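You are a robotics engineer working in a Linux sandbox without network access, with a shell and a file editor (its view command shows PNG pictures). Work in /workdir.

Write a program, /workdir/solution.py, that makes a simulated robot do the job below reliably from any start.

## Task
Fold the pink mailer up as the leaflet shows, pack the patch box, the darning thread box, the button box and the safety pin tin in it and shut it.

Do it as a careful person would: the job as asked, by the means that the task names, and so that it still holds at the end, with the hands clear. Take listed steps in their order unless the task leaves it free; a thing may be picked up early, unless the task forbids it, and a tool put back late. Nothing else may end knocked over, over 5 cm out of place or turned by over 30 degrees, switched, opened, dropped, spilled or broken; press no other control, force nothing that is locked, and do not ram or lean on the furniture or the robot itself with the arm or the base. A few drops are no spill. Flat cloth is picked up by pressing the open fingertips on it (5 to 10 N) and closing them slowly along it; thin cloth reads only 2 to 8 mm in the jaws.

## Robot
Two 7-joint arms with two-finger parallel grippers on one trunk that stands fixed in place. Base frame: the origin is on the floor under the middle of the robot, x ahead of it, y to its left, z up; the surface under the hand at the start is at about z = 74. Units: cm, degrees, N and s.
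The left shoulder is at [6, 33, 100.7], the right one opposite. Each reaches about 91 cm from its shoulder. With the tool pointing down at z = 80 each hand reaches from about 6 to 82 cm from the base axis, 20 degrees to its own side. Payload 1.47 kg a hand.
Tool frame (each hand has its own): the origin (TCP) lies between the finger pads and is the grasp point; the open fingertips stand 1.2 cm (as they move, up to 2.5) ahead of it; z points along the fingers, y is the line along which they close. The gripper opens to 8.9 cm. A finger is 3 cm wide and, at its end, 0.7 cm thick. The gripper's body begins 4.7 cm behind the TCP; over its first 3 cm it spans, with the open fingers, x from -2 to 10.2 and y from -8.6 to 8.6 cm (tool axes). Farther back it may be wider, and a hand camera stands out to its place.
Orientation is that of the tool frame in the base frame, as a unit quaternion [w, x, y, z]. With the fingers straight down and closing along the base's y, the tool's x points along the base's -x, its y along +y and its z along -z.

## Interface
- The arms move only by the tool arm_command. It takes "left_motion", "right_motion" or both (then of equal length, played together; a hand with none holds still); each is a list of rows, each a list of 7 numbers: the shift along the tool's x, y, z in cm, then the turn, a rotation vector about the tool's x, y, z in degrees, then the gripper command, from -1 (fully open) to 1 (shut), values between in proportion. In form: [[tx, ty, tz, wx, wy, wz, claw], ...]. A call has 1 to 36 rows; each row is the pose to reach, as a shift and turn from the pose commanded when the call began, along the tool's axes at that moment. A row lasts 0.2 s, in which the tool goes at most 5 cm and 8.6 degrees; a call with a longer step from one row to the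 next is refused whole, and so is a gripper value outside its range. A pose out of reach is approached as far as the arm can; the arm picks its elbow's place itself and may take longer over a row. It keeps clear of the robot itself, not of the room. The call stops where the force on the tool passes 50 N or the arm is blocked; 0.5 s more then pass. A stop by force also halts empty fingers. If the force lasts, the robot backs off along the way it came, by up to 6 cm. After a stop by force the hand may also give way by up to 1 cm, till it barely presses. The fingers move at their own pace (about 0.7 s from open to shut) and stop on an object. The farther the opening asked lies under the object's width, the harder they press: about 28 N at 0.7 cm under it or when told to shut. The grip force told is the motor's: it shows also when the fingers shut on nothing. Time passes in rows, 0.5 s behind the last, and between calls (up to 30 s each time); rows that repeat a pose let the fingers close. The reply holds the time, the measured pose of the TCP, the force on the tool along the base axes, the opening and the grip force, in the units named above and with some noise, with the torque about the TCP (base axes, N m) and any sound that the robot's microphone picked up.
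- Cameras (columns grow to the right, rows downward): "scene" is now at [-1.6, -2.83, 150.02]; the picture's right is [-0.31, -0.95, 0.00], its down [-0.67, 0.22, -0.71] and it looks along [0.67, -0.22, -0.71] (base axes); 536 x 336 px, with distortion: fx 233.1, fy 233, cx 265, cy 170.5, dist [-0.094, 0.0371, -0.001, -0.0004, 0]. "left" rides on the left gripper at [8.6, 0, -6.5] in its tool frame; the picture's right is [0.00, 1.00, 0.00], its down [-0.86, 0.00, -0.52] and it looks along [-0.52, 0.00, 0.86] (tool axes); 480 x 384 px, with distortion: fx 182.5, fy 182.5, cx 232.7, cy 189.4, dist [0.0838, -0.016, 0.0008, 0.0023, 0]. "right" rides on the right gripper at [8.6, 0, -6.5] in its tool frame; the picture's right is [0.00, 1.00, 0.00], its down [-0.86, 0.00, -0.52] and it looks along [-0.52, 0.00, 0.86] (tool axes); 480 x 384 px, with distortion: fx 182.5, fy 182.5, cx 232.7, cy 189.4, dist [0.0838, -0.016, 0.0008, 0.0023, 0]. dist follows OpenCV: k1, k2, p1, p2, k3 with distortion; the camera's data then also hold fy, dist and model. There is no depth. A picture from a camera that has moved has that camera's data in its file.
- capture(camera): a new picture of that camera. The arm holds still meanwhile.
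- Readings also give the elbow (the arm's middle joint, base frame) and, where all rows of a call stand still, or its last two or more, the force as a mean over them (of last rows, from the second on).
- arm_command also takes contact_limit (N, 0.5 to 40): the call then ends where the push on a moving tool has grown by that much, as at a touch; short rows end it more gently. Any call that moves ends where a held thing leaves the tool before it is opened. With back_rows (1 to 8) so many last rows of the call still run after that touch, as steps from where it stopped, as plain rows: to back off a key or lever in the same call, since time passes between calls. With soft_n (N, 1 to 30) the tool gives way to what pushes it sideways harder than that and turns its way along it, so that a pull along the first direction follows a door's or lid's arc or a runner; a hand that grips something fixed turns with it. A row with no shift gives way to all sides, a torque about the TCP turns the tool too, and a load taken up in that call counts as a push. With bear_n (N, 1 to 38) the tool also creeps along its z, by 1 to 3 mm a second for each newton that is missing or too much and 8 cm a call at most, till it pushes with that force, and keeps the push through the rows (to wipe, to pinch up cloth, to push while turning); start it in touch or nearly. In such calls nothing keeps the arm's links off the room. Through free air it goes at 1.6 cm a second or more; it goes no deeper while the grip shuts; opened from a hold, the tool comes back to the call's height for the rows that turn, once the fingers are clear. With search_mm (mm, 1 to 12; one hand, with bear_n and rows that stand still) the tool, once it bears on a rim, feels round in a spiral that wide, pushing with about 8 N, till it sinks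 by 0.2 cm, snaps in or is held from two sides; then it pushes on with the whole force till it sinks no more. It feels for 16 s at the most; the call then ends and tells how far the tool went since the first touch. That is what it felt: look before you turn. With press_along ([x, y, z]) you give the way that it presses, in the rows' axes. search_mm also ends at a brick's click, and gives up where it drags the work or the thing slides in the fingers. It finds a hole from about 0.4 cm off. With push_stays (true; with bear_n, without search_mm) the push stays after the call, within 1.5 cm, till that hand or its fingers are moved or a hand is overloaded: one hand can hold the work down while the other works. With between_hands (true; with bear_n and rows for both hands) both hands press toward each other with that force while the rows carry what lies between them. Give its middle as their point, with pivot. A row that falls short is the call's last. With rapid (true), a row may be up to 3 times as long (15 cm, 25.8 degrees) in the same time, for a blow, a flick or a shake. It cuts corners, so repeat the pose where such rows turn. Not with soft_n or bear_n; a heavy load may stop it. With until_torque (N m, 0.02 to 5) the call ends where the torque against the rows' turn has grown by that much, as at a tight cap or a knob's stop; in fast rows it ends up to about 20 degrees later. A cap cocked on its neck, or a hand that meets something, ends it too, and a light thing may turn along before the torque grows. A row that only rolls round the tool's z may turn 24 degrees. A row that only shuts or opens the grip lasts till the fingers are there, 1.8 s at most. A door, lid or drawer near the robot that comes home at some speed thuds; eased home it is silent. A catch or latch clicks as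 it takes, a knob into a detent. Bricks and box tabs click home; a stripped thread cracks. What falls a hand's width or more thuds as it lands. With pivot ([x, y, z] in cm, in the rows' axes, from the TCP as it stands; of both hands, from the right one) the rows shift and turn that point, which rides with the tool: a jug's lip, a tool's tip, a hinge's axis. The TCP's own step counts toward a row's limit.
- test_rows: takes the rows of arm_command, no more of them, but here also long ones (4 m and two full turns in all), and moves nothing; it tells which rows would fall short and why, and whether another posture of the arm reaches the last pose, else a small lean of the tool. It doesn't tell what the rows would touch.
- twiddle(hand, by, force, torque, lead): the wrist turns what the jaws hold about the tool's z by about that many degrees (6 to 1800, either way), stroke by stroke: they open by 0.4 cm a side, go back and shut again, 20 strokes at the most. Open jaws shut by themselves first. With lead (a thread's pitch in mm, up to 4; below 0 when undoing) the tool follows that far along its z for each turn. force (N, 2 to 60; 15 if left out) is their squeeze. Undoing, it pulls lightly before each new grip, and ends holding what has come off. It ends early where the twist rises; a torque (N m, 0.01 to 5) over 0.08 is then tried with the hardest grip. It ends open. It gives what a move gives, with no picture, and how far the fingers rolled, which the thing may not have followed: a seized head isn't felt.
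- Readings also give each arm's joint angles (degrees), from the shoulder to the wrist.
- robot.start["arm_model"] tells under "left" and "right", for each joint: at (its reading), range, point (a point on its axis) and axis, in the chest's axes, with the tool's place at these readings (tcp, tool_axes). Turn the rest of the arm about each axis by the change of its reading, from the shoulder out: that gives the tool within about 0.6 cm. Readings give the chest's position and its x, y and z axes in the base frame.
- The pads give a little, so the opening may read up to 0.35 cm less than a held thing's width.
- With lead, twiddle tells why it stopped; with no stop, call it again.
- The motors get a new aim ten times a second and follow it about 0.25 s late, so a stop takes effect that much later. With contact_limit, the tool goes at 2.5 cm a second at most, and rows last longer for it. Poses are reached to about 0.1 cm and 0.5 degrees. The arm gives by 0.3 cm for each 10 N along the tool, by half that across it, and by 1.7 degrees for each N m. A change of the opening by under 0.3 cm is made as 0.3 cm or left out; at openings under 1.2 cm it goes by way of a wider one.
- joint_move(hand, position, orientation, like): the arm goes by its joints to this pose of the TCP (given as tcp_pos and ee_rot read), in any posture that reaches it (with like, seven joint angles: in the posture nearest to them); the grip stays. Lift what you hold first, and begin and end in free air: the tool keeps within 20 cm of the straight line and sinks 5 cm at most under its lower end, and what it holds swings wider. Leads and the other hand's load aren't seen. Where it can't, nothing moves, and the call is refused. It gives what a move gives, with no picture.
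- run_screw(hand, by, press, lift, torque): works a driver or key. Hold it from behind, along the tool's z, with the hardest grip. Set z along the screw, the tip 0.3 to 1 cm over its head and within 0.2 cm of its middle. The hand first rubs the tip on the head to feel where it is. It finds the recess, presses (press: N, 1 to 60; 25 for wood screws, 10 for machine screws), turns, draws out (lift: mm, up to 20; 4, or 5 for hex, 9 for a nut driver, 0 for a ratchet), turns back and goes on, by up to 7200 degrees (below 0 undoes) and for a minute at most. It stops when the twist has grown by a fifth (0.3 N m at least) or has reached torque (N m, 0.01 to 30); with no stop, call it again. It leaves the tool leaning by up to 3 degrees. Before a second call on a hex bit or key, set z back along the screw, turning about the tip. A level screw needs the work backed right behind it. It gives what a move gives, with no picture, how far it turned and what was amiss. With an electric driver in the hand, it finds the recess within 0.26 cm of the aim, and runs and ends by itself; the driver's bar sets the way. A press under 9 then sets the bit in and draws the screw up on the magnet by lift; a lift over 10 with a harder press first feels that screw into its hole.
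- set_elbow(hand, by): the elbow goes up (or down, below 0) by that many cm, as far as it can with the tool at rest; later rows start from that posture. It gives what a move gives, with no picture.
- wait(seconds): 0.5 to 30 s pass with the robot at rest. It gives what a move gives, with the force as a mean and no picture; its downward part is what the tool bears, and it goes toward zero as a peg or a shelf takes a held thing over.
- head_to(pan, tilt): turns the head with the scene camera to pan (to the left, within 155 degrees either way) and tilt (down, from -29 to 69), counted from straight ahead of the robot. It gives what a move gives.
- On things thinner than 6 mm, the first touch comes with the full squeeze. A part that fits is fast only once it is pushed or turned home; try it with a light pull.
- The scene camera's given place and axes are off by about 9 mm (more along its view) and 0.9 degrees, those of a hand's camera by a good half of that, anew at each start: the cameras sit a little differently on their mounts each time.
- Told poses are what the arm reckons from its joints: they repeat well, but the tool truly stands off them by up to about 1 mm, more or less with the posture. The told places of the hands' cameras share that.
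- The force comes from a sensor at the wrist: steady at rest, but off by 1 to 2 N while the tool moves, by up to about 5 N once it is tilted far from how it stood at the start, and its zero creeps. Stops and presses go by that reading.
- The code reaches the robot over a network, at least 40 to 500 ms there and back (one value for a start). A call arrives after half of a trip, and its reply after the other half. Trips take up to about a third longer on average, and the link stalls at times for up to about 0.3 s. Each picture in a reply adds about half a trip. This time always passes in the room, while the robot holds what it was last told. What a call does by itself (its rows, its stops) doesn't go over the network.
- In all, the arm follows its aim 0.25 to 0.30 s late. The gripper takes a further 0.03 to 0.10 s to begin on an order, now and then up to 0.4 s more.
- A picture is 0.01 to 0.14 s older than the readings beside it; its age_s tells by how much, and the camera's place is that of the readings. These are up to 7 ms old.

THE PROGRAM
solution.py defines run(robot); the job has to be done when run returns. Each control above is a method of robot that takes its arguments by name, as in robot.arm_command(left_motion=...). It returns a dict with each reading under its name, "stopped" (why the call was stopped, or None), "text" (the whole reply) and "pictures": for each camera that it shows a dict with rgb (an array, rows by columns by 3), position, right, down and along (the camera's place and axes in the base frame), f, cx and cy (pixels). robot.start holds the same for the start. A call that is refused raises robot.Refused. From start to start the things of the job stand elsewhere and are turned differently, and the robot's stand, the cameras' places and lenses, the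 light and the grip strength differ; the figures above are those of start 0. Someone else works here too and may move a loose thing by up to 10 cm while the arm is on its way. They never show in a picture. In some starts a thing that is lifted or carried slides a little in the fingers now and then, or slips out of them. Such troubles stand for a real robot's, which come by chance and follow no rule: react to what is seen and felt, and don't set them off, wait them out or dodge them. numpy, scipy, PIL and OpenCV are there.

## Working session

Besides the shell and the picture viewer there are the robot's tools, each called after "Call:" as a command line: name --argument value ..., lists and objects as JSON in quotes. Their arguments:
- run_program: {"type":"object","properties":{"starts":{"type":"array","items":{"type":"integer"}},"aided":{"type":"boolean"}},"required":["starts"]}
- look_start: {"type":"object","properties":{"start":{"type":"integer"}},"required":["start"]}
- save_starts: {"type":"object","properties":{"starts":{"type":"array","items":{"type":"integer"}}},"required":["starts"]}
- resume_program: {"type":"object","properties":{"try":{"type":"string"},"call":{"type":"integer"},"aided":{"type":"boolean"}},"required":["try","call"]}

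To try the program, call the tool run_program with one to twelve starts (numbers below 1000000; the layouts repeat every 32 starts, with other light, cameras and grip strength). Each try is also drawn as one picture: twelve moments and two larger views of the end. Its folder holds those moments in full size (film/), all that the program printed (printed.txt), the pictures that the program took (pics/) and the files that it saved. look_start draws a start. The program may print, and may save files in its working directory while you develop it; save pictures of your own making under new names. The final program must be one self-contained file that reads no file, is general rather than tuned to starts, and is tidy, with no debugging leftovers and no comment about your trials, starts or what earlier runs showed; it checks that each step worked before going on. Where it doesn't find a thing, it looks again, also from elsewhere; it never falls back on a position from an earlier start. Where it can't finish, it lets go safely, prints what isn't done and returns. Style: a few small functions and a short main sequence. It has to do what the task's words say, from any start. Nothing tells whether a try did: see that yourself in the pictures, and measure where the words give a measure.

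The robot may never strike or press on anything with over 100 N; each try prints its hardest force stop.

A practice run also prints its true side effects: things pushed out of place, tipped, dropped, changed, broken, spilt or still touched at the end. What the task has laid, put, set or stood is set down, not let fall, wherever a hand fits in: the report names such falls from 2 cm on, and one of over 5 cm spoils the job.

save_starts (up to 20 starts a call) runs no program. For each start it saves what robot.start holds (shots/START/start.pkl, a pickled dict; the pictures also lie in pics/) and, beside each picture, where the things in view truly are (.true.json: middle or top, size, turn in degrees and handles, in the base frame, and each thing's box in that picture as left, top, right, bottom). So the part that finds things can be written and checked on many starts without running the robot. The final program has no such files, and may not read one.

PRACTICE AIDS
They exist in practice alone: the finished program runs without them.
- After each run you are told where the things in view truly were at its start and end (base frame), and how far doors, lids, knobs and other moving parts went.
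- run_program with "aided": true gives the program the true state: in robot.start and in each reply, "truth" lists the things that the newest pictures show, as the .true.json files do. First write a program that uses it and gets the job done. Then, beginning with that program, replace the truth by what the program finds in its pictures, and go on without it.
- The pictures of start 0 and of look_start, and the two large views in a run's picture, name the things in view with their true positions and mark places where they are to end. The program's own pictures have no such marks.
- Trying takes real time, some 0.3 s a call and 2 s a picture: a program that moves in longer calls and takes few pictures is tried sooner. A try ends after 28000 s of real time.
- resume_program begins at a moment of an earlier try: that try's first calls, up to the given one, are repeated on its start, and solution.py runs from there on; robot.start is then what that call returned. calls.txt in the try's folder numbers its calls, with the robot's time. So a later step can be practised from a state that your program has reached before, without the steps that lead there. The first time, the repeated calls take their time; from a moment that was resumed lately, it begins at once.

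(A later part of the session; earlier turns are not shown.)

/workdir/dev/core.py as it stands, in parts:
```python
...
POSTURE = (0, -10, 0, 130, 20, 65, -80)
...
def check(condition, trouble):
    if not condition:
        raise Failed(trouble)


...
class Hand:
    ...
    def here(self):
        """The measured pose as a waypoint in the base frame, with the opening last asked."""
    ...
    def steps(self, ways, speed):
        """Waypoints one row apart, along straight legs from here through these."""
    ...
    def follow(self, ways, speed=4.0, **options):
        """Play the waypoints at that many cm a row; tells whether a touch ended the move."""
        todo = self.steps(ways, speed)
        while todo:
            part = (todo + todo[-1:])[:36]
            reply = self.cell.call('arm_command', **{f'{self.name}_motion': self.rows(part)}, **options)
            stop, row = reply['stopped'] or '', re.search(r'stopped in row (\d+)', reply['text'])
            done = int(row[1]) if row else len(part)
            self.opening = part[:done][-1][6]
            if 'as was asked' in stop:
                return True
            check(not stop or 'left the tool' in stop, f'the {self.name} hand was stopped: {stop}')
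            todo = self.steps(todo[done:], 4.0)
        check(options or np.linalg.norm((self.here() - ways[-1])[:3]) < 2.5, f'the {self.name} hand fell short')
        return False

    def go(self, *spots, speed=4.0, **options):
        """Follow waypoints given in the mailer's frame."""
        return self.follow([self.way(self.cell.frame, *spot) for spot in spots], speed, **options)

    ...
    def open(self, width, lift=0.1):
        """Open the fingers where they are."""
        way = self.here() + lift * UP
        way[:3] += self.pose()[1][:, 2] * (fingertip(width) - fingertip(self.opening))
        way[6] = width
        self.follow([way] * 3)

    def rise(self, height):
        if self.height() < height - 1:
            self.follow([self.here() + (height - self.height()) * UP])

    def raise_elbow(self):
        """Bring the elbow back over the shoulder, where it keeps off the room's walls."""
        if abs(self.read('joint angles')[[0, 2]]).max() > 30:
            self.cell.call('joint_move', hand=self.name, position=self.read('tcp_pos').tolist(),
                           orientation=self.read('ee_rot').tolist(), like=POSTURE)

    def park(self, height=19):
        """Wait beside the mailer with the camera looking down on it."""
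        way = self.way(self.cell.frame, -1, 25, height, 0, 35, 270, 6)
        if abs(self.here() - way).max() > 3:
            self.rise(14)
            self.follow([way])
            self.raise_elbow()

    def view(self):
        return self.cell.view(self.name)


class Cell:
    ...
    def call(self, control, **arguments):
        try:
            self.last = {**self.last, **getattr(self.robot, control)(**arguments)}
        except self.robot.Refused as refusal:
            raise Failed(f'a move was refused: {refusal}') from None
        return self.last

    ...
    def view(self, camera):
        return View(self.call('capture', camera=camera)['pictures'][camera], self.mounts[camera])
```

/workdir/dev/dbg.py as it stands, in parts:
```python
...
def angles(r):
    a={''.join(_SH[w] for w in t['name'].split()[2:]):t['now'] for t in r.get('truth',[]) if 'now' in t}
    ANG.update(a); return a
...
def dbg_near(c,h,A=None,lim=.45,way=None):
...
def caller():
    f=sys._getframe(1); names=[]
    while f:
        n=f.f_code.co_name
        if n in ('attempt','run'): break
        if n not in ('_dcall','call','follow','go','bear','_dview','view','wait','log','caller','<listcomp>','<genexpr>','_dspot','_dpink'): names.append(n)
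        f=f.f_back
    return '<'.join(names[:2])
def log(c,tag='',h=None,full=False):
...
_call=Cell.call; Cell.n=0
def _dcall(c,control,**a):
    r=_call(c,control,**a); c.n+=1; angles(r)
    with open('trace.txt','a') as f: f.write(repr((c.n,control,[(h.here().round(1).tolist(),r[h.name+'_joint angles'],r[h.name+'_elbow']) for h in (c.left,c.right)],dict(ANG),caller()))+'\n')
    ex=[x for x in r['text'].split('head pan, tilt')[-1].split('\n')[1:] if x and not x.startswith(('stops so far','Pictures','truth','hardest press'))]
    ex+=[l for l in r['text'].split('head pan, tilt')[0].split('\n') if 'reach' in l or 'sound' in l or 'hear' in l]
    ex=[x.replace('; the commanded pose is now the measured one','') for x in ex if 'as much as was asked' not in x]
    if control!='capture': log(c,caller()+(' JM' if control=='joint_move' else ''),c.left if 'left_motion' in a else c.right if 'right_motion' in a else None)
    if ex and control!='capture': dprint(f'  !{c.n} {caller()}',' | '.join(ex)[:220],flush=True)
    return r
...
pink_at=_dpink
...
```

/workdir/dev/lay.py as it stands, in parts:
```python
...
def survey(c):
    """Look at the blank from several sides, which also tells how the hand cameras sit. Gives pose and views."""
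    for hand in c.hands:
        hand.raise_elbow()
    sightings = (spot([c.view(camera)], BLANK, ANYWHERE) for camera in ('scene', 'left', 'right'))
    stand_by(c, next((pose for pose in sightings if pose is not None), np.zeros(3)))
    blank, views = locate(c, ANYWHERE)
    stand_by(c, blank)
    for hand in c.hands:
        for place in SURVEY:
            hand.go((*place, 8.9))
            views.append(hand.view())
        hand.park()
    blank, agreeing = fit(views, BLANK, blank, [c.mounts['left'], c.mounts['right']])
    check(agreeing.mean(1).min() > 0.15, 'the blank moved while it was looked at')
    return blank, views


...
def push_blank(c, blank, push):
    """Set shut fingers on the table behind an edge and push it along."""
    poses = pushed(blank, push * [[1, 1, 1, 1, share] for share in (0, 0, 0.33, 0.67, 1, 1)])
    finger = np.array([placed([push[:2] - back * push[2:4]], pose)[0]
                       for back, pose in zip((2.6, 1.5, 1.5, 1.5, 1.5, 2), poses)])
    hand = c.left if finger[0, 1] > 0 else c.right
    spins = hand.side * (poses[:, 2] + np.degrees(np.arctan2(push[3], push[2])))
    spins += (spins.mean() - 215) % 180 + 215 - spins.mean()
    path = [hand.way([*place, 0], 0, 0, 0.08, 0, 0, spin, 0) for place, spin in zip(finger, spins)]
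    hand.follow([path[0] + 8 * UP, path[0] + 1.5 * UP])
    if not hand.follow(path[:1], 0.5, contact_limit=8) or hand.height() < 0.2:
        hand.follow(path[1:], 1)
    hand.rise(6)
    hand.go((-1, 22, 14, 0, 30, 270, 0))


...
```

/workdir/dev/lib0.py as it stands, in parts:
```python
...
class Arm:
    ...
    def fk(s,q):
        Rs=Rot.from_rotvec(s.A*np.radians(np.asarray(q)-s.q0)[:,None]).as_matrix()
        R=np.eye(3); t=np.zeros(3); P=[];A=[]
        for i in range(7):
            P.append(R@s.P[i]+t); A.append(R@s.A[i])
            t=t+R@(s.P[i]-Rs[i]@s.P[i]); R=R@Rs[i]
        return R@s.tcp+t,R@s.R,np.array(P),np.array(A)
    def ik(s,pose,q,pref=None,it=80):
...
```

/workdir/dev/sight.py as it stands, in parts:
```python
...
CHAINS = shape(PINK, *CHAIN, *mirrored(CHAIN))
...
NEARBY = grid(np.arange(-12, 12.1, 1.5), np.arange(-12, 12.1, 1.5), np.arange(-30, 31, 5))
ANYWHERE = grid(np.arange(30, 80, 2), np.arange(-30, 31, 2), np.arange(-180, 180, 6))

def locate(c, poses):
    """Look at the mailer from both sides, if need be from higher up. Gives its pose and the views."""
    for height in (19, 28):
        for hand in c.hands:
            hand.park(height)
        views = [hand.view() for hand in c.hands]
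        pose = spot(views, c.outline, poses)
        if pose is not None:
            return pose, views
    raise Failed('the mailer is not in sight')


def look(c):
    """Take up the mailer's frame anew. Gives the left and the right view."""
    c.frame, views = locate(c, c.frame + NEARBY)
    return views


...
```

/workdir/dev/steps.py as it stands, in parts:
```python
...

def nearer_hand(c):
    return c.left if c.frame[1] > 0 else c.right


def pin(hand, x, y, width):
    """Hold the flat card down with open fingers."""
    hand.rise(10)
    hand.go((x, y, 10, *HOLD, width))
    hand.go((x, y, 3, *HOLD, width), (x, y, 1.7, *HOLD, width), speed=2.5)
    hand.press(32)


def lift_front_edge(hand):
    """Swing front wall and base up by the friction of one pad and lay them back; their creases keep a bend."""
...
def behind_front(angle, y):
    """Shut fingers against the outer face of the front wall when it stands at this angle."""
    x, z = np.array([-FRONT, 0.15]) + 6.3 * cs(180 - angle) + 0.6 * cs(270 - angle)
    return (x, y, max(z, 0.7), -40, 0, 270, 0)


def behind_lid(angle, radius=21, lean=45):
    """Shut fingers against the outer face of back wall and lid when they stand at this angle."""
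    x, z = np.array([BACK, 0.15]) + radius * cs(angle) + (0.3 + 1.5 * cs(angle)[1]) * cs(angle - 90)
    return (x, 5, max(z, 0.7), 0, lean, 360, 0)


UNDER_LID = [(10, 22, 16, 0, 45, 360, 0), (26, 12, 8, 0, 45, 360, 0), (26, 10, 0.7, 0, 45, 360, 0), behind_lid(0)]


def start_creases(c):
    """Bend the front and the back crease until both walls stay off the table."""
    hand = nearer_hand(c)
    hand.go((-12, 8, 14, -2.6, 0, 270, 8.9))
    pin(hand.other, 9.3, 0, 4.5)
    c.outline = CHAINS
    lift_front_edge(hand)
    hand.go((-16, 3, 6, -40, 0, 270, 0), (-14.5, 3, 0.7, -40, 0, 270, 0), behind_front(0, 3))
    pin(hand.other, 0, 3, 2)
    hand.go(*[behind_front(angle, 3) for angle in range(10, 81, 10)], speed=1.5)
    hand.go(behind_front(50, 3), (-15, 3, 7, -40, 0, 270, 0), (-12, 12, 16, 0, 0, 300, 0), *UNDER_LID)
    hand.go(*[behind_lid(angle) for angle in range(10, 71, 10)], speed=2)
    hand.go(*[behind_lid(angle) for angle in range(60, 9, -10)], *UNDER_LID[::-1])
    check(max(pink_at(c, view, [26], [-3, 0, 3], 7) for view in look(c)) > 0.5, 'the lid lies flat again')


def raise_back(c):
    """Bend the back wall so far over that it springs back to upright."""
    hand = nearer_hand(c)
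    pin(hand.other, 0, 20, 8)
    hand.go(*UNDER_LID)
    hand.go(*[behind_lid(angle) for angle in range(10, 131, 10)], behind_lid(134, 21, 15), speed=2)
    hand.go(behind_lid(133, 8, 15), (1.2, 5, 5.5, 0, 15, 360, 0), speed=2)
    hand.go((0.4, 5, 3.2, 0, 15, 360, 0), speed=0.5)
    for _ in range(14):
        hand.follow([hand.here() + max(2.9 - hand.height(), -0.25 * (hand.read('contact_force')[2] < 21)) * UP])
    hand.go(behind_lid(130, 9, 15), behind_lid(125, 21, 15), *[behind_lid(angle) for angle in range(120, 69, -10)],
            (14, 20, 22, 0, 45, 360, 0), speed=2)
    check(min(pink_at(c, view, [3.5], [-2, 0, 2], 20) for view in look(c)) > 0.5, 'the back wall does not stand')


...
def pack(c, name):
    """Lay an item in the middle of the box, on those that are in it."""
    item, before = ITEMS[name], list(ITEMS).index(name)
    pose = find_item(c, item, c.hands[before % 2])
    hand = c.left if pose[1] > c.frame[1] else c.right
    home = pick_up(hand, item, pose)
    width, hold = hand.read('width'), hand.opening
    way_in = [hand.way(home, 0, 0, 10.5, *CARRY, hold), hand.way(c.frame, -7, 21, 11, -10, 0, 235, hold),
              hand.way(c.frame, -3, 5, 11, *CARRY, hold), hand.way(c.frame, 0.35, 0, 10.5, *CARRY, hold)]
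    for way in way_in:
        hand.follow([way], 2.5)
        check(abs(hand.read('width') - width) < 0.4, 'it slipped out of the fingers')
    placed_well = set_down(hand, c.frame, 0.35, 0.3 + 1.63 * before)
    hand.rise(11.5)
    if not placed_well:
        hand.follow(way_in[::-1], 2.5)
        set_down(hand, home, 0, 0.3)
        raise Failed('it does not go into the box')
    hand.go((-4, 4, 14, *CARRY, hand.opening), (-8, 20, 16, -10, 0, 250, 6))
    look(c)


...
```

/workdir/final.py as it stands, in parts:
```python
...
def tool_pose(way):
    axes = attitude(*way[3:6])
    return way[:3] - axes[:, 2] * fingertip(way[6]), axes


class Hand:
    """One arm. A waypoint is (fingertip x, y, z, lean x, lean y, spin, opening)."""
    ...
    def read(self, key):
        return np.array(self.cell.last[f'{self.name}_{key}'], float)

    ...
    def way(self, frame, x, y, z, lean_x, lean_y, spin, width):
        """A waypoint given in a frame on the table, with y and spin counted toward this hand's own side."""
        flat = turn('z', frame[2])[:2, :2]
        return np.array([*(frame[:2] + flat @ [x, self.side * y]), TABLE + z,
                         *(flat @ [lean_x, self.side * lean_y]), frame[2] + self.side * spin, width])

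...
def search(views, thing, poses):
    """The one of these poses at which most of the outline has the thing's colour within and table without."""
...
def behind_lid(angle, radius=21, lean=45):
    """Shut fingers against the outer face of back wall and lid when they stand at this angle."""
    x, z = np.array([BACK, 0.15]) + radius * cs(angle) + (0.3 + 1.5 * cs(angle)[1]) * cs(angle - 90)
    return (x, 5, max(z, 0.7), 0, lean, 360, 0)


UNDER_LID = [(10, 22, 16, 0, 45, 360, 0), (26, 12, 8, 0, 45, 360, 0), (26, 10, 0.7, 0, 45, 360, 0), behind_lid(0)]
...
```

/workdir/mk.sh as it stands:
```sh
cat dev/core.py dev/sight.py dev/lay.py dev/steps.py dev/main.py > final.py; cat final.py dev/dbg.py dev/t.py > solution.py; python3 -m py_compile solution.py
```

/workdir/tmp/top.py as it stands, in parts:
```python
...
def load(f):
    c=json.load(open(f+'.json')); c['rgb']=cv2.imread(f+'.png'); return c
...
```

```bash
cd /workdir && sed -n 1,60p runs/052_start21/log.txt | grep -v "survey\|park<" | cut -c1-150 | head -42
```

```text
>> 0 lay the blank square | frame=[50.0, 0.0, 0.0] mounts=[[0.0, 0.0, 0.0, 0.0, 0.0, 0.0], [0.0, 0.0, 0.0, 0.0, 0.0, 0.0]]
#5 raise_elbow<park JM  dM[-3.2  0.   0. ] tilt0
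#7 raise_elbow<park JM  dM[-3.2  0.   0. ] tilt0
  mounts [-0.1  0.4 -0.3  0.4  0.2 -0.1] [ 0.1  0.7  0.2 -0.2 -0.   0.4] [0.66 0.66 1.   1.   0.86 0.61 1.   1.   0.85 0.61]
#28 push_blank<lay_square R[  4.7 -16.9   1.9] F[ 0.1  0.3 -0.2]  dM[-3.2 -0.7  0. ] tilt0
#29 push_blank<lay_square R[  4.9 -17.    0.1] F[0.4 0.4 0.1]  dM[-3.2 -0.7  0. ] tilt0
#30 push_blank<lay_square R[ -1.3 -17.1   0.1] F[ 0.3  0.1 -0.1]  dM[ -5.5   0.4 -10. ] tilt0
#31 rise<push_blank R[ -1.3 -17.1   6. ] F[0.  0.3 0. ]  dM[ -5.5   0.4 -10. ] tilt0
#32 push_blank<lay_square R[ -1. -22.  14.] F[ 0.3  0.1 -0.1]  dM[ -5.5   0.4 -10. ] tilt0
  see#35 pink [ 49.6  -9.  -10.1] err[ 0.09 -0.13 -0.1 ] share 0.99 locate<lay_square
#36 push_blank<lay_square L[ 7.4 22.1  1.9] F[-0.1 -0.3  0. ]  dM[ -4.    0.8 -10. ] tilt0
#37 push_blank<lay_square L[ 7.3 22.   0.1] F[-0.3 -0.2  0.1]  dM[ -4.    0.8 -10. ] tilt0
#38 push_blank<lay_square L[-1.3 23.3  0.1] F[-0.7  0.2  0.2]  dM[-6.6 -0.4  3. ] tilt0
#39 rise<push_blank L[-1.3 23.3  6. ] F[-0.3  0.1 -0.2]  dM[-6.6 -0.4  3. ] tilt0
#40 push_blank<lay_square L[-0.9 22.  14. ] F[ 0.  -0.2 -0.2]  dM[-6.6 -0.4  3. ] tilt0
  see#43 pink [ 47.  -10.2   2.8] err[ 0.14 -0.12 -0.2 ] share 0.82 locate<lay_square
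== 43 lay the blank square True 
>> 43 start the front and back creases | frame=[47.04, -10.22, 2.8] mounts=[[-0.11, 0.39, -0.29, 0.44, 0.21, -0.09], [0.13, 0.74, 0.21, -0.21, -0.01, 
#44 start_creases R[-12.   -8.   13.2] F[ 0.4  0.1 -0.3] 
#45 pin<start_creases L[ 9.3  0.1 10.2] F[-0.4  0.  -0.2] 
#46 pin<start_creases L[ 9.3 -0.   1.7] F[-0.5 -0.2 -0.4] 
#47 press<pin L[ 9.5 -0.1  1.1] F[-7.1  7.1 29.1] w4.74 
#48 press<pin L[ 9.3 -0.1  1.1] F[-2.7 -0.5 32.1] w4.74 
#49 lift_front_edge<start_creases R[-9.5 -3.   9.2] F[ 0.4  0.1 -0.1] 
#50 lift_front_edge<start_creases R[-9.5 -3.   0.2] F[ 0.2  0.2 -0.2] 
#51 lift_front_edge<start_creases R[-8.4 -3.   0.1] F[-8.  -0.   2.2] 
#52 lift_front_edge<start_creases R[-3.5 -3.  12.4] F[-6.7 -0.9  4. ] LoW=4 RoW=3 bW=38 fW=12 dM[1.1 0.1 0.2] tilt38
#53 lift_front_edge<start_creases R[-10.   -3.    4.1] F[0.5 0.3 0. ] bW=12 fW=1 dM[0.2 0.  0.2] tilt12
#54 start_creases R[-12.2  -3.    1.6] F[ 0.2 -0.   0.1]  dM[0.2 0.  0.2] tilt12
#55 rise<pin L[8.8 0.4 6.2] F[-0.3 -0.2  0. ] LoW=1 RoW=1 dM[-0.   0.2  0.2] tilt13
  !55 rise<pin stopped in row 3 (left hand): the held thing left the tool
  FAIL#55 the left hand fell short
#56 rise<let_go L[ 8.9  0.4 19. ] F[-0.2  0.  -0.3]  dM[-0.   0.2  0.2] tilt13
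#58 rise<let_go R[-11.4  -3.   19. ] F[ 0.3  0.3 -0.2]  dM[0.4 0.2 0.2] tilt12
#60 raise_elbow<park JM  dM[0.4 0.2 0.2] tilt12
  see#62 pink [ 47.5 -10.2   3. ] err[ 0.06 -0.17  0.05] share 0.98 locate<look
#63 start_creases R[-12.   -7.9  13.2] F[ 0.1  0.2 -0.2]  dM[-0.1  0.2 -0. ] tilt12
#64 pin<start_creases L[ 9.3  0.2 10.1] F[-0.5  0.1 -0.3]  dM[-0.1  0.2 -0. ] tilt12
#65 pin<start_creases L[9.3 0.  1.7] F[-0.5 -0.1 -0.2]  dM[-0.1  0.2 -0. ] tilt12
#66 press<pin L[ 9.5 -0.1  1.1] F[-8.4  8.7 29.5] w4.80  dM[ 0.   0.1 -0. ] tilt12
```

```bash
cd /workdir && cat > dev/tr.py <<'E'
import sys,numpy as np
T=[eval(l) for l in open(f'runs/{sys.argv[1]}/trace.txt')]
k='LR'.index(sys.argv[2]); a,b=map(int,sys.argv[3:5]); last=None
for t in T:
    if a<=t[0]<=b and (last is None or abs(np.array(t[2][k][1])-last).max()>1.5): print(t[0],t[4][:14],t[2][k][0],np.round(t[2][k][1]).astype(int).tolist(),np.round(t[2][k][2]).astype(int).tolist())
    last=np.array(t[2][k][1])
E
python3 dev/tr.py 052_start21 R 1 64; sed -n '27,30p;43,45p;53,55p' runs/052_start21/calls.txt
```

```text
1 raise_elbow<su [45.3, -33.8, 101.8, -0.0, -0.0, -180.0, 8.9] [66, -32, -54, 122, -26, 79, -158] [5, -47, 127]
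6 park<locate [54.0, -35.5, 93.7, 0.2, -34.9, -269.9, 8.9] [100, -26, -110, 112, 11, 66, -106] [13, -46, 126]
7 raise_elbow<pa [54.0, -35.0, 93.1, 0.1, -34.9, -270.1, 6.0] [-25, 11, 7, 111, 33, 74, -122] [16, -37, 129]
19 survey<lay_squ [46.9, -14.4, 95.1, -0.5, -0.0, -179.8, 6.0] [-4, -5, 28, 121, 2, 63, -158] [8, -31, 130]
21 survey<lay_squ [51.0, -19.3, 99.9, 0.1, -30.0, -270.2, 8.9] [-13, -4, 16, 118, 34, 68, -101] [9, -32, 130]
23 survey<lay_squ [47.0, -17.3, 98.0, -25.0, -0.0, -360.0, 8.9] [-26, -34, 48, 143, 25, 39, 5] [-4, -24, 127]
25 survey<lay_squ [55.1, -31.3, 88.1, -0.2, -35.2, -269.8, 8.9] [-25, 15, 14, 116, 35, 63, -122] [18, -37, 128]
27 park<survey [54.0, -34.7, 93.7, 0.0, -34.6, -270.2, 8.9] [-28, 10, 11, 112, 33, 73, -120] [16, -37, 129]
28 push_blank<lay [59.7, -26.2, 75.9, 0.5, -0.3, -360.0, 6.0] [4, 29, 3, 111, -2, 41, 8] [25, -31, 124]
29 push_blank<lay [59.9, -26.3, 74.1, -0.1, -0.2, -360.0, 0.0] [4, 30, 3, 111, -2, 38, 8] [25, -31, 123]
30 push_blank<lay [53.7, -26.4, 74.1, -0.4, 0.3, -370.4, 0.0] [7, 22, 1, 126, -1, 32, 19] [22, -31, 126]
31 rise<push_blan [53.7, -26.4, 80.0, -0.4, 0.3, -370.4, 0.0] [7, 14, 1, 125, -1, 40, 19] [18, -31, 128]
32 push_blank<lay [54.0, -31.3, 88.0, 0.2, -29.9, -270.3, 0.0] [-20, 11, 9, 118, 32, 62, -118] [16, -36, 128]
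33 park<locate [54.0, -34.1, 92.7, -0.1, -34.9, -269.7, 0.0] [-24, 10, 7, 112, 34, 73, -122] [16, -37, 129]
44 start_creases [35.4, -18.8, 87.2, -2.5, -0.1, -267.0, 6.0] [-10, -30, 36, 153, 21, 51, -83] [-4, -28, 128]
49 lift_front_edg [37.7, -13.7, 83.2, -2.7, 0.0, -267.5, 8.9] [-15, -12, 48, 149, 12, 38, -70] [4, -28, 130]
50 lift_front_edg [37.7, -13.7, 74.2, -2.5, -0.3, -267.1, 8.9] [-18, 12, 45, 151, -26, 21, -42] [16, -32, 129]
51 lift_front_edg [38.8, -13.6, 74.1, -2.0, 0.0, -267.0, 8.9] [-17, 14, 44, 148, -28, 23, -41] [17, -33, 128]
52 lift_front_edg [43.7, -13.4, 86.4, -2.3, -0.1, -267.3, 8.9] [-24, -4, 52, 136, 3, 44, -67] [9, -30, 130]
53 lift_front_edg [37.2, -13.7, 78.1, -3.4, -0.4, -267.3, 8.9] [-21, -1, 54, 153, -1, 25, -59] [10, -30, 130]
54 start_creases [35.0, -13.9, 75.6, -40.0, -1.9, -267.1, 8.9] [13, 1, 27, 161, -121, 28, 65] [10, -29, 130]
58 rise<let_go [35.8, -13.8, 93.0, -39.9, -1.8, -266.9, 0.0] [40, -45, 4, 169, -44, 32, -16] [-8, -44, 125]
59 park<let_go [47.3, -35.1, 92.7, 1.6, -35.1, -267.3, 0.0] [76, -48, -84, 124, -13, 67, -90] [6, -55, 121]
60 raise_elbow<pa [47.3, -35.3, 92.9, 1.7, -35.0, -267.1, 6.0] [-33, 1, 12, 122, 33, 75, -128] [11, -35, 130]
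63 start_creases [35.9, -18.7, 87.2, -2.6, -0.1, -267.1, 6.0] [-23, -34, 48, 152, 30, 54, -91] [-5, -24, 127]
27 50.7 s arm_command
28 54.9 s arm_command
29 56.6 s arm_command
30 59.3 s arm_command
43 82.5 s capture
44 86.2 s arm_command
45 89.0 s arm_command
53 108.9 s arm_command
54 112.5 s arm_command
55 113.9 s arm_command
```

```bash
cd /workdir && cat > tmp/rch.py <<'E'
import sys,pickle; sys.path.insert(0,'dev')
from lib0 import Arm
exec(open('final.py').read())
st=pickle.load(open('shots/19/start.pkl','rb')); A=Arm(st['arm_model']['left'])
def reach(way,n=8):
    w0=np.array([45,15,100,0,0,270,0.]); q=np.array([0,-10,0,124,-8,84,-70.])
    for t in np.linspace(0,1,n): q,e=A.ik(tool_pose(w0+(np.array(way)-w0)*t),q,it=60)
    return q,e
class C: last=st
h=Hand(C,'left')
for fr in ((47.6,-14.6,0),(47.6,-14.6,-4),(51.6,-2.6,0),(50.6,-7,0),(47.6,0,0),(47.6,10,0)):
    s=str(fr)
    for p in (UNDER_LID[1],UNDER_LID[2],behind_lid(0),behind_lid(20),behind_lid(50),behind_lid(70),behind_lid(90),(25,10,.7,-15,45,360,0)):
        q,e=reach(h.way(np.array(fr),*p)); s+=f' | {q[3]:.0f} {e:.1f}'
    print(s)
E
python3 tmp/rch.py
```

```text
(47.6, -14.6, 0) | 55 0.0 | 48 0.0 | 25 0.0 | 46 0.0 | 72 0.0 | 88 0.0 | 104 0.0 | 76 0.0
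(47.6, -14.6, -4) | 33 0.0 | 19 1.5 | 11 2.5 | 42 0.7 | 63 0.0 | 82 0.0 | 100 0.0 | 68 0.0
(51.6, -2.6, 0) | 38 0.0 | 29 0.0 | 20 1.7 | 38 0.0 | 69 0.0 | 87 0.0 | 105 0.0 | 72 0.0
(50.6, -7, 0) | 44 0.0 | 36 0.0 | 19 1.6 | 39 0.0 | 69 0.0 | 87 0.0 | 104 0.0 | 73 0.0
(47.6, 0, 0) | 65 0.0 | 63 0.0 | 60 0.0 | 66 0.0 | 85 0.0 | 99 0.0 | 115 0.0 | 86 0.0
(47.6, 10, 0) | 63 0.0 | 62 0.0 | 63 0.0 | 69 0.0 | 87 0.0 | 101 0.0 | 117 0.0 | 87 0.0
```

```bash
cd /workdir && cat >> tmp/rch.py <<'E'
exec(open('dev/dbg.py').read().split('_last={}')[0])
C.frame=np.array([50.6,-7,0])
print()
for X,lx,ly in ((26,0,45),(26,-10,45),(26,-15,45),(26.5,-15,45),(27,-20,40),(26,-12,40)):
    s=f'{X} {lx} {ly}'
    for y,z,b in ((12,8,12),(11,4,12),(10,.7,12),(7.5,.7,12),(5,.7,12)):
        w=h.way(C.frame,X,y,z,lx,ly,360,0); s+=f' | {",".join(dbg_near(C,h,dict(bW=b,fW=30),.8,w))}'
    print(s,[reach(h.way(np.array(fr),X,5,.7,lx,ly,360,0))[0][3].round() for fr in ((47.6,-14.6,-4),(51.6,-2.6,-4))])
E
python3 tmp/rch.py | tail -6
```

```text
26 0 45 |  |  | finger-table0.7 | finger-table0.7 | finger-table0.7,finger-T0.0,knuckle-T0.2 [np.float64(12.0), np.float64(9.0)]
26 -10 45 |  |  | finger-table0.5 | finger-table0.5 | finger-table0.5,finger-T0.0,knuckle-T0.5 [np.float64(47.0), np.float64(45.0)]
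26 -15 45 |  |  | finger-table0.4 | finger-table0.4 | finger-table0.4,finger-T0.0,knuckle-T0.4,body-LG0.4 [np.float64(57.0), np.float64(57.0)]
26.5 -15 45 |  |  | finger-table0.4 | finger-table0.4 | finger-table0.4,finger-T0.1,knuckle-T0.3,body-LG0.7 [np.float64(54.0), np.float64(54.0)]
27 -20 40 |  |  | finger-table0.4 | finger-table0.4 | finger-table0.4,finger-T0.0,knuckle-T0.3,body-LG0.7 [np.float64(59.0), np.float64(61.0)]
26 -12 40 |  |  | finger-table0.6 | finger-table0.6 | finger-table0.6,finger-T0.0,knuckle-T0.7 [np.float64(50.0), np.float64(51.0)]
```

```bash
cd /workdir && cat > tmp/jm.py <<'E'
import sys,pickle,glob; sys.path.insert(0,'dev')
import numpy as np
from lib0 import Arm
st=pickle.load(open('shots/19/start.pkl','rb')); A=[Arm(st['arm_model'][k]) for k in ('left','right')]
np.set_printoptions(precision=0,suppress=True,linewidth=200)
for r in sys.argv[1:]:
    T=[eval(l) for l in open(f'runs/{r}/trace.txt')]
    for a,b in zip(T,T[1:]):
        if b[1]=='joint_move':
            for k in (0,1):
                q0,q1=np.array(a[2][k][1]),np.array(b[2][k][1])
                if abs(q0-q1).max()>3:
                    P=np.array([A[k].fk(q0+(q1-q0)*t)[0] for t in np.linspace(0,1,21)]); d=P-np.linspace(P[0],P[-1],21)
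                    if abs(d).max()>2.5: print(r[4:],b[0],'LR'[k],q0,q1[:3],d.min(0),d.max(0))
E
python3 tmp/jm.py 052_start21 052_start2 052_start7
```

```text
start21 7 R [ 100.  -26. -110.  112.   11.   66. -106.] [-25.  11.   7.] [-0. -2.  0.] [ 0.  0. 12.]
start21 60 R [ 76. -48. -84. 124. -13.  67. -90.] [-33.   1.  12.] [-2. -4.  0.] [ 0.  0. 12.]
start21 79 R [ 78. -46. -85. 123. -13.  68. -91.] [-13.   2.  -8.] [-2. -3.  0.] [ 0.  0. 10.]
start21 103 R [ 82. -46. -87. 120. -12.  68. -91.] [-23.   4.   3.] [-2. -3.  0.] [ 0.  0. 13.]
start21 122 R [ 87. -42. -92. 117.  -8.  67. -94.] [-20.   7.   2.] [-1. -3.  0.] [ 0.  0. 13.]
start2 45 L [ 72. -35. -72. 136.   2.  54. -89.] [ 20. -10. -27.] [-0.  0.  0.] [0. 1. 3.]
start2 83 L [ 76. -39. -76. 134.  -4.  54. -85.] [ 19.  -7. -26.] [-0.  0.  0.] [0. 2. 4.]
start7 60 R [  83.  -16.  -89.  125.   22.   60. -107.] [-2.  0. -9.] [ 0. -1.  0.] [0. 0. 4.]
start7 79 R [ 88. -28. -91. 124.   8.  58. -97.] [-26.   3.  16.] [-0. -2.  0.] [0. 0. 8.]
start7 98 R [  56.   14.  -70.  117.   49.   77. -126.] [-26.   6.  18.] [-1. -0. -3.] [0. 0. 0.]
```

```bash
cd /workdir && python3 - <<'E'
s=open('dev/core.py').read()
s=s.replace("done = int(row[1]) if row else len(part)\n            self.opening = part[:done][-1][6]","done = max(int(row[1]) - 2, 0) if row else len(part)\n            self.opening = part[:done + 1][-1][6]")
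s=s.replace("[:3]) < 2.5, f'the","[:3]) < 4, f'the")
i=s.index('    def raise_elbow'); j=s.index('    def view(self):')
s=s[:i]+'''    def park(self, height=19):
        """Wait beside the mailer, the camera looking down on it and the elbow over the shoulder."""
        way = self.way(self.cell.frame, -1, 25, height, 0, 35, 270, self.opening)
        if abs(self.here() - way).max() > 3:
            self.rise(14)
            place, axes = tool_pose(way)
            self.cell.call('joint_move', hand=self.name, position=place.tolist(), like=POSTURE,
                           orientation=np.roll(Rotation.from_matrix(axes).as_quat(), 1).tolist())

'''+s[j:]
open('dev/core.py','w').write(s)
s=open('dev/lay.py').read()
s=s.replace('''    for hand in c.hands:
        hand.raise_elbow()
''','')
s=s.replace('''    hand.rise(6)
    hand.go((-1, 22, 14, 0, 30, 270, 0))
''','')
open('dev/lay.py','w').write(s)
s=open('dev/steps.py').read()
s=s.replace('''def nearer_hand(c):
    return c.left if c.frame[1] > 0 else c.right


''','').replace('hand = nearer_hand(c)','hand = c.left')
s=s.replace("return (x, 5, max(z, 0.7), 0, lean, 360, 0)","return (x, 5, max(z, 0.7), np.interp(angle, [20, 60], [-12, 0]), lean, 360, 0)")
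s=s.replace("UNDER_LID = [(10, 22, 16, 0, 45, 360, 0), (26, 12, 8, 0, 45, 360, 0), (26, 10, 0.7, 0, 45, 360, 0), behind_lid(0)]","UNDER_LID = [(10, 22, 16, 0, 45, 360, 0), (26, 13, 10, -12, 45, 360, 0), (26, 10, 0.7, -12, 45, 360, 0), behind_lid(0)]")
open('dev/steps.py','w').write(s)
E
sh mk.sh
cat > dev/sum.py <<'E'
import sys,glob,re,numpy as np
for d in sorted(glob.glob(f'runs/{sys.argv[1]}*')):
    L=open(d+'/log.txt').read().split('\n'); T=[eval(l) for l in open(d+'/trace.txt')]
    e=max(T,key=lambda t:-t[2][1][2][1]); print('=====',d[5:],'calls',len(T),'R elbow',e[2][1][2][1],e[0],e[4])
    for l in L:
        m=re.search(r'err\[(.*)\] share (\S+)',l)
        big=m and (abs(np.array(m[1].split(),float))>[.35,.35,1.5 if 'safe' not in l else 999]).any()
        m2=re.search(r'share (\S+)',l)
        if l.startswith('  FAIL') or 'NONE' in l or big or (m2 and float(m2[1])<.5) or (l.startswith('  !') and 'left the tool' not in l and 'click' not in l) or ('pack' in l and 'left the tool' in l and 'rise' not in l): print(l[:150])
    print('pink',' '.join(l.split()[1] for l in L if l.startswith('  pink')))
    print([l for l in L if l.startswith('==')][-1][:220])
E
```

```text
(no output)
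```

Call:
run_program --starts '[21,7]' --aided true

```text
start 21: the program ran to its end; ended at 339 s after 156 calls; force stops 0; side effects: none; picture: runs/053_start21/film.png
truly, at the start (base frame, cm): pink mailer middle [51.8, -10.0, 74.1], turned -90.0 degrees; patch box middle [63.7, 21.0, 74.8], turned 4.0 degrees; pink mailer inside top [52.2, -10.0, 74.3], turned -90.0 degrees; darning thread box middle [50.2, -44.9, 74.8], turned -98.0 degrees; button box middle [45.7, 22.4, 74.8], turned 156.0 degrees; safety pin tin middle [60.5, -39.3, 74.8], turned 83.0 degrees; pink mailer right inner wall middle [51.8, -31.5, 74.1], turned to 0.0 degrees (shut 90.0, open 0.0); pink mailer right wall top middle [51.8, -27.4, 74.1], turned to 0.0 degrees (shut 90.0, open 0.0); pink mailer right outer wall middle [51.8, -23.2, 74.1], turned to -0.0 degrees (shut 90.0, open 0.0); pink mailer right front ear middle [43.0, -21.3, 74.1], turned to -0.0 degrees (shut 90.0, open 0.0); pink mailer left front ear middle [42.9, 1.3, 74.1], turned to -0.0 degrees (shut 90.0, open 0.0); pink mailer right back ear middle [60.7, -21.3, 74.1], turned to 0.0 degrees (shut 90.0, open 0.0); pink mailer left outer wall middle [51.8, 3.2, 74.1], turned to -0.0 degrees (shut 90.0, open 0.0); pink mailer left wall top middle [51.8, 7.4, 74.1], turned to 0.0 degrees (shut 90.0, open 0.0); pink mailer left inner wall middle [51.8, 11.5, 74.1], turned to 0.0 degrees (shut 90.0, open 0.0); pink mailer front wall middle [42.8, -10.0, 74.1], turned to -0.0 degrees (shut 90.0, open 0.0)
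truly, at the end (base frame, cm): pink mailer middle [46.5, -10.6, 74.6], turned -94.0 degrees; patch box middle [63.7, 21.0, 74.8], turned 4.0 degrees; pink mailer inside top [46.9, -10.6, 74.7], turned -94.0 degrees; darning thread box middle [50.2, -44.9, 74.8], turned -98.0 degrees; button box middle [45.7, 22.4, 74.8], turned 156.0 degrees; safety pin tin middle [60.5, -39.3, 74.8], turned 83.0 degrees; pink mailer left inner wall middle [48.1, 10.8, 74.7], turned to -0.0 degrees (shut 90.0, open 0.0); pink mailer right inner wall middle [45.0, -32.0, 74.7], turned to -0.0 degrees (shut 90.0, open 0.0); pink mailer left wall top middle [47.8, 6.7, 74.7], turned to -0.1 degrees (shut 90.0, open 0.0); pink mailer right wall top middle [45.3, -27.9, 74.7], turned to -0.0 degrees (shut 90.0, open 0.0); pink mailer left outer wall middle [47.5, 2.6, 74.7], turned to 0.4 degrees (shut 90.0, open 0.0); pink mailer left front ear middle [39.1, 1.2, 77.2], turned to 0.0 degrees (shut 90.0, open 0.0); pink mailer right outer wall middle [45.6, -23.8, 74.7], turned to 0.5 degrees (shut 90.0, open 0.0); pink mailer right front ear middle [37.5, -21.3, 77.1], turned to -0.3 degrees (shut 90.0, open 0.0); pink mailer left back ear middle [56.1, 0.0, 74.2], turned to 0.2 degrees (shut 90.0, open 0.0); pink mailer right back ear middle [54.5, -22.5, 74.2], turned to 0.3 degrees (shut 90.0, open 0.0)
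truly, parts that move: pink mailer right inner wall turns from 90 (shut) to 0 (open) degrees: 0 at the start, 0 to 0 on the way, -0 at the end; pink mailer right wall top turns from 90 (shut) to 0 (open) degrees: 0 at the start, 0 to 0 on the way, -0 at the end; pink mailer right outer wall turns from 90 (shut) to 0 (open) degrees: -0 at the start, -0 to 4 on the way, 0.5 at the end; pink mailer right front ear turns from 90 (shut) to 0 (open) degrees: -0 at the start, -0.3 to -0 on the way, -0.3 at the end; pink mailer left front ear turns from 90 (shut) to 0 (open) degrees: -0 at the start, -0 to -0 on the way, 0 at the end; pink mailer right back ear turns from 90 (shut) to 0 (open) degrees: 0 at the start, 0 to 0.3 on the way, 0.3 at the end; pink mailer left outer wall turns from 90 (shut) to 0 (open) degrees: -0 at the start, -0 to 3.8 on the way, 0.4 at the end; pink mailer left wall top turns from 90 (shut) to 0 (open) degrees: 0 at the start, -0.1 to 0 on the way, -0.1 at the end
Trouble trying to start the front and back creases: the lid lies flat again.
Trouble trying to start the front and back creases: the front edge does not come up.
Trouble trying to start the front and back creases: the front edge does not come up.
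Trouble trying to start the front and back creases: the front edge does not come up.
Not done: start the front and back creases; raise the back wall; raise the front wall; fold the left ears; fold the right ears; fold and latch the left side; fold and latch the right side; pack the patch box; pack the darning thread box; pack the button box; pack the safety pin tin; fold the left wing; fold the right wing; fold the tuck flap; shut the lid

start 7: the program ran to its end; ended at 336 s after 134 calls; force stops 1, the hardest at 50 N; side effects: none; picture: runs/053_start7/film.png
truly, at the start (base frame, cm): pink mailer middle [56.8, 2.1, 74.1], turned -89.0 degrees; patch box middle [67.0, 30.9, 74.8], turned 92.0 degrees; pink mailer inside top [57.2, 2.1, 74.3], turned -89.0 degrees; darning thread box middle [57.6, -36.7, 74.8], turned 86.0 degrees; button box middle [55.1, 35.6, 74.8], turned 15.0 degrees; safety pin tin middle [68.9, -39.7, 74.8], turned 98.0 degrees; pink mailer right front ear middle [48.0, -9.3, 74.1], turned to -0.0 degrees (shut 90.0, open 0.0); pink mailer right wall top middle [56.9, -15.3, 74.1], turned to 0.0 degrees (shut 90.0, open 0.0); pink mailer right outer wall middle [56.9, -11.1, 74.1], turned to -0.0 degrees (shut 90.0, open 0.0); pink mailer right inner wall middle [57.0, -19.4, 74.1], turned to 0.0 degrees (shut 90.0, open 0.0); pink mailer front wall middle [47.8, 2.0, 74.1], turned to -0.0 degrees (shut 90.0, open 0.0); pink mailer left front ear middle [47.8, 13.3, 74.1], turned to -0.0 degrees (shut 90.0, open 0.0); pink mailer right back ear middle [65.7, -9.1, 74.1], turned to 0.0 degrees (shut 90.0, open 0.0); pink mailer left wall top middle [56.6, 19.5, 74.1], turned to 0.0 degrees (shut 90.0,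 open 0.0); pink mailer left outer wall middle [56.6, 15.3, 74.1], turned to -0.0 degrees (shut 90.0, open 0.0); pink mailer left inner wall middle [56.5, 23.6, 74.1], turned to 0.0 degrees (shut 90.0, open 0.0)
truly, at the end (base frame, cm): pink mailer middle [51.4, -3.7, 74.9], turned -92.0 degrees; patch box middle [67.1, 31.0, 74.8], turned 93.0 degrees; pink mailer inside top [51.8, -3.7, 75.0], turned -92.0 degrees; darning thread box middle [57.6, -36.7, 74.8], turned 86.0 degrees; button box middle [55.1, 35.6, 74.8], turned 15.0 degrees; safety pin tin middle [68.9, -39.7, 74.8], turned 98.0 degrees; pink mailer left inner wall middle [52.2, 17.8, 75.1], turned to -0.0 degrees (shut 90.0, open 0.0); pink mailer right inner wall middle [50.7, -25.1, 75.1], turned to -0.0 degrees (shut 90.0, open 0.0); pink mailer left wall top middle [52.0, 13.7, 75.0], turned to -0.1 degrees (shut 90.0, open 0.0); pink mailer right wall top middle [50.8, -21.1, 75.0], turned to 0.1 degrees (shut 90.0, open 0.0); pink mailer left front ear middle [44.2, 7.9, 78.4], turned to -0.0 degrees (shut 90.0, open 0.0); pink mailer right front ear middle [43.4, -14.7, 78.4], turned to -0.5 degrees (shut 90.0, open 0.0); pink mailer left outer wall middle [51.9, 9.5, 75.0], turned to 0.7 degrees (shut 90.0, open 0.0); pink mailer right outer wall middle [50.9, -16.9, 75.0], turned to 0.7 degrees (shut 90.0, open 0.0); pink mailer left back ear middle [60.6, 7.3, 74.2], turned to 0.2 degrees (shut 90.0, open 0.0); pink mailer right back ear middle [59.8, -15.3, 74.2], turned to 0.2 degrees (shut 90.0, open 0.0)
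truly, parts that move: pink mailer right front ear turns from 90 (shut) to 0 (open) degrees: -0 at the start, -0.6 to -0 on the way, -0.5 at the end; pink mailer right wall top turns from 90 (shut) to 0 (open) degrees: 0 at the start, 0 to 0.2 on the way, 0.1 at the end; pink mailer right outer wall turns from 90 (shut) to 0 (open) degrees: -0 at the start, -0 to 4 on the way, 0.7 at the end; pink mailer right inner wall turns from 90 (shut) to 0 (open) degrees: 0 at the start, 0 to 0 on the way, -0 at the end; pink mailer front wall turns from 90 (shut) to 0 (open) degrees: -0 at the start, -0.1 to 78.4 on the way, 38.4 at the end; pink mailer left front ear turns from 90 (shut) to 0 (open) degrees: -0 at the start, -0 to -0 on the way, -0 at the end; pink mailer right back ear turns from 90 (shut) to 0 (open) degrees: 0 at the start, 0 to 0.2 on the way, 0.2 at the end; pink mailer left wall top turns from 90 (shut) to 0 (open) degrees: 0 at the start, -0.1 to 0 on the way, -0.1 at the end
Trouble trying to start the front and back creases: the lid lies flat again.
Trouble trying to start the front and back creases: the left hand was stopped: stopped in row 4 (left hand): the force on the tool passed its limit at 50 N (the readings are from after the stop); the commanded pose is now the measured one.
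Trouble trying to start the front and back creases: the front edge does not come up.
Trouble trying to start the front and back creases: the front edge does not come up.
Not done: start the front and back creases; raise the back wall; raise the front wall; fold the left ears; fold the right ears; fold and latch the left side; fold and latch the right side; pack the patch box; pack the darning thread box; pack the button box; pack the safety pin tin; fold the left wing; fold the right wing; fold the tuck flap; shut the lid
```

```bash
cd /workdir && python3 dev/sum.py 053
```

```text
===== 053_start21 calls 156 R elbow -46.6 1 survey<lay_square
  see#1 pink [ 52.6 -10.6   0.3] err[ 0.82 -0.6   0.33] share 0.62 survey<lay_square
  FAIL#72 the lid lies flat again
pink 0.00 0.00
== 156 start the front and back creases False bW=5 fW=28
===== 053_start7 calls 134 R elbow -39.09 1 survey<lay_square
  see#1 pink [57.1  0.8  1.6] err[ 0.31 -1.26  0.6 ] share 0.78 survey<lay_square
  FAIL#64 the lid lies flat again
  !74 lift_front_edge<start_creases stopped in row 4 (left hand): the force on the tool passed its limit at 50 N (the readings are from after the stop
  FAIL#74 the left hand was stopped: stopped in row 4 (left hand): the force on the tool passed its limit at 50 N (the readings are from after the sto
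  !117 HANDS 0.7 _dsteps<lift_front_edge
  !122 HANDS 0.6 _dsteps<lift_front_edge
  !123 HANDS 0.8 _dsteps<lift_front_edge
  !127 HANDS 0.5 _dsteps<lift_front_edge
  !128 HANDS 0.7 _dsteps<lift_front_edge
pink 0.00 0.00
== 134 start the front and back creases False bW=9 fW=38
```

```bash
cd /workdir && grep -A32 "^>> .* start the" runs/053_start21/log.txt | cut -c1-140;  grep -A30 "^>> .* start the" runs/053_start7/log.txt | tail -13| cut -c1-140
```

```text
>> 45 start the front and back creases | frame=[46.1, -10.24, -1.11] mounts=[[-0.07, 0.35, -0.29, 0.36, 0.17, -0.18], [0.2, 0.73, 0.2, -0.2,
#46 start_creases L[-11.9   8.   12.8] F[-0.5  0.1  0.1] 
#47 pin<start_creases R[9.2 0.1 9.9] F[ 0.4  0.  -0.2] 
#48 pin<start_creases R[ 9.3 -0.   1.6] F[ 0.3  0.1 -0.2] 
#49 press<pin R[9.5 0.  1. ] F[-8.1 -4.4 31.3] w4.77 
#50 press<pin R[ 9.3 -0.   1.1] F[-2.6  1.3 33. ] w4.74 
#51 lift_front_edge<start_creases L[-9.6  2.9  9.2] F[-0.1 -0.2 -0.4] 
#52 lift_front_edge<start_creases L[-9.6  3.1  0.2] F[-0.5  0.2  0.1] 
#53 lift_front_edge<start_creases L[-8.4  2.9  0.2] F[-7.8  0.8  2.4] 
#54 lift_front_edge<start_creases L[-3.5  3.  12.4] F[-5.7  1.2  2.7] LoW=3 RoW=3 bW=38 fW=11 dM[1.1 0.2 0.1] tilt38
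#55 lift_front_edge<start_creases L[-10.    3.1   4.1] F[-0.5 -0.1  0.1] bW=12 fW=1 dM[0.1 0.1 0.1] tilt12
#56 start_creases L[-12.2   2.9   1.6] F[-0.5 -0.1  0.2]  dM[0.1 0.1 0.1] tilt12
#57 rise<pin R[ 8.7 -0.3  6.7] F[ 0.2  0.1 -0.6] LoW=1 RoW=1 dM[-0.   0.   0.1] tilt12
  !57 rise<pin stopped in row 3 (right hand): the held thing left the tool
#58 rise<pin R[ 9.3 -0.  10. ] F[ 0.4  0.2 -0.3]  dM[-0.   0.   0.1] tilt12
#59 pin<start_creases R[-0.  -3.1 10.2] F[ 0.1  0.  -0.3]  dM[-0.   0.   0.1] tilt13
#60 pin<start_creases R[ 0.1 -2.9  1.9] F[0.1 0.2 6.3] fW=11 dM[ 0.1  0.  -0.9] tilt7
#61 press<pin R[ 0.2 -2.9  1.1] F[-6.6 -2.  32.9] fW=24
#62 press<pin R[ 0.1 -2.9  1.1] F[-1.1  2.1 33.3] 
#63 start_creases L[-6.9  3.   6.2] F[-4.6 -0.6 -3.1] fW=79 dM[ 0.3  0.  -0.9] tilt0
#64 start_creases L[26.4  5.4  0.7] F[0.7 3.2 0.1] fW=38 dM[ 0.3  0.  -1.9] tilt0
#65 start_creases L[13.9  4.8 19.4] F[0.9 0.1 0.5] T=3 bW=68 l=9 dM[ 0.5 -0.1 -2.9] tilt0
#66 start_creases L[10.  21.9 15.9] F[-0.3 -0.3  0. ] bW=22 l=-1 dM[ 0.5 -0.1 -2.9] tilt0
#67 park<locate JM  dM[ 0.5 -0.1 -2.9] tilt0
#68 rise<park R[-0.4 -3.2  7.8] F[ 0.4  0.3 -0.4]  dM[ 0.7 -0.2 -2.9] tilt22
  !68 rise<park stopped in row 3 (right hand): the held thing left the tool
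#69 rise<park R[ 0.2 -3.1 14. ] F[ 0.1  0.2 -0.3]  dM[ 0.7 -0.2 -2.9] tilt22
#70 park<locate JM  dM[ 0.7 -0.2 -2.9] tilt22
  see#72 pink [ 46.7 -10.6  -4. ] err[-0.12 -0.08 -0.05] share 0.66 locate<look
  pink#72 0.00 start_creases
  pink#72 0.00 start_creases
  FAIL#72 the lid lies flat again
  see#74 pink [ 46.7 -10.6  -4.1] err[-0.11 -0.07 -0.06] share 0.66 locate<look
#54 press<pin R[ 0.2 -2.9  1.1] F[ 0.5  1.9 32.7]  dM[ 0.1 -0.1 -1.9] tilt0
#55 start_creases L[-6.9  2.9  6.4] F[-2.5 -0.4  1.3] fW=78 dM[ 0.1 -0.1 -1.9] tilt0
#56 start_creases L[26.2  5.2  0.6] F[-0.6  1.7  2.6] fW=38 dM[ 0.1 -0.1 -1.9] tilt0
#57 start_creases L[14.   4.9 19.3] F[ 0.9  0.1 -0.2] T=3 bW=66 l=9 dM[ 0.2 -0.2 -1.9] tilt0
#58 start_creases L[10.2 21.9 15.9] F[-0.   0.2  0. ] bW=20 l=-1 dM[ 0.2 -0.2 -1.9] tilt0
#59 park<locate JM  dM[ 0.2 -0.2 -1.9] tilt0
#60 rise<park R[-0.5 -3.2  7.5] F[-0.8 -0.6  0. ]  dM[ 0.4 -0.3 -1.9] tilt22
  !60 rise<park stopped in row 3 (right hand): the held thing left the tool
#61 rise<park R[ 0.1 -2.9 14. ] F[-0.8 -0.4  0. ]  dM[ 0.4 -0.3 -1.9] tilt22
#62 park<locate JM  dM[ 0.4 -0.3 -1.9] tilt22
  see#64 pink [51.8 -3.1 -1.9] err[-0.04  0.06  0.1 ] share 0.77 locate<look
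  pink#64 0.00 start_creases
  pink#64 0.00 start_creases
```

```bash
cd /workdir && python3 - <<'E'
s=open('dev/steps.py').read()
i=s.index('def start_creases'); j=s.index("    hand.go(behind_lid(133")
s=s[:i]+'''def start_creases(c):
    """Bend the front and the back crease so that a finger gets under front wall and lid."""
    hand = c.left
    hand.go((-12, 8, 14, -2.6, 0, 270, 8.9))
    pin(hand.other, 9.3, 0, 4.5)
    c.outline = CHAINS
    lift_front_edge(hand)
    hand.go((-16, 3, 6, -40, 0, 270, 0), (-14.5, 3, 0.7, -40, 0, 270, 0), behind_front(0, 3))
    pin(hand.other, 0, 3, 2)
    hand.go(*[behind_front(angle, 3) for angle in range(10, 81, 10)], speed=1.5)
    bending = hand.read('contact_force')
    hand.go(behind_front(50, 3), (-15, 3, 7, -40, 0, 270, 0))
    check(np.linalg.norm(bending - hand.read('contact_force')) > 1.2, 'the finger missed the front wall')
    hand.go((-12, 12, 16, 0, 0, 300, 0))


def raise_back(c):
    """Bend the back wall so far over that it springs back to upright."""
    hand = c.left
    if hand.other.height() > 3:
        pin(hand.other, 0, 3, 2)
    hand.go(*UNDER_LID)
    hand.go(*[behind_lid(angle) for angle in range(10, 71, 10)], speed=2)
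    hand.go(*[behind_lid(angle) for angle in range(60, 19, -10)])
    view, = look(c, [hand.other])
    check(pink_at(c, view, [25], [-5, -3, -1], 6.5) > 0.5, 'the finger missed the lid')
    pin(hand.other, 0, 20, 8)
    hand.go(*[behind_lid(angle) for angle in range(30, 131, 10)], behind_lid(134, 21, 15), speed=2)
'''+s[j:]
open('dev/steps.py','w').write(s)
s=open('dev/sight.py').read()
s=s.replace('''def locate(c, poses):
    """Look at the mailer from both sides, if need be from higher up. Gives its pose and the views."""
    for height in (19, 28):
        for hand in c.hands:
            hand.park(height)
        views = [hand.view() for hand in c.hands]''','''def locate(c, poses, hands):
    """Look at the mailer with these hands, if need be from higher up. Gives its pose and the views."""
    for height in (19, 28):
        for hand in hands:
            hand.park(height)
        views = [hand.view() for hand in hands]''')
s=s.replace('''def look(c):
    """Take up the mailer's frame anew. Gives the left and the right view."""
    c.frame, views = locate(c, c.frame + NEARBY)''','''def look(c, hands=None):
    """Take up the mailer's frame anew. Gives the views of these hands, or of both."""
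    c.frame, views = locate(c, c.frame + NEARBY, hands or c.hands)''')
open('dev/sight.py','w').write(s)
s=open('dev/lay.py').read()
s=s.replace('locate(c, ANYWHERE)','locate(c, ANYWHERE, c.hands)')
open('dev/lay.py','w').write(s)
s=open('dev/core.py').read()
s=s.replace('''            stop, row = reply['stopped'] or '', re.search(r'stopped in row (\\d+)', reply['text'])
''','''            stop = reply['stopped'] or ''
            row = re.search(r'in row (\\d+)', stop)
''').replace("f'the {self.name} hand was stopped: {stop}'","stop")
open('dev/core.py','w').write(s)
s=open('dev/dbg.py').read()
s=s.replace("'_dspot','_dpink'","'_dspot','_dpink','_dsteps'")
s=s.replace("    r=_call(c,control,**a); c.n+=1; angles(r)","    r=_call(c,control,**a); c.n+=1; angles(r)\n    for h in c.hands:\n        if f'{h.name}_motion' in a and not r['stopped']: h.opening=(1-a[f'{h.name}_motion'][-1][6])*4.45")
open('dev/dbg.py','w').write(s)
s=open('dev/sum.py').read()
s=s.replace("e=max(T,","e=max(T[4:],").replace("        if l.startswith('  FAIL')","        if 'see#1 ' in l: continue\n        if l.startswith('  FAIL')")
open('dev/sum.py','w').write(s)
E
sh mk.sh
```

```text
(no output)
```

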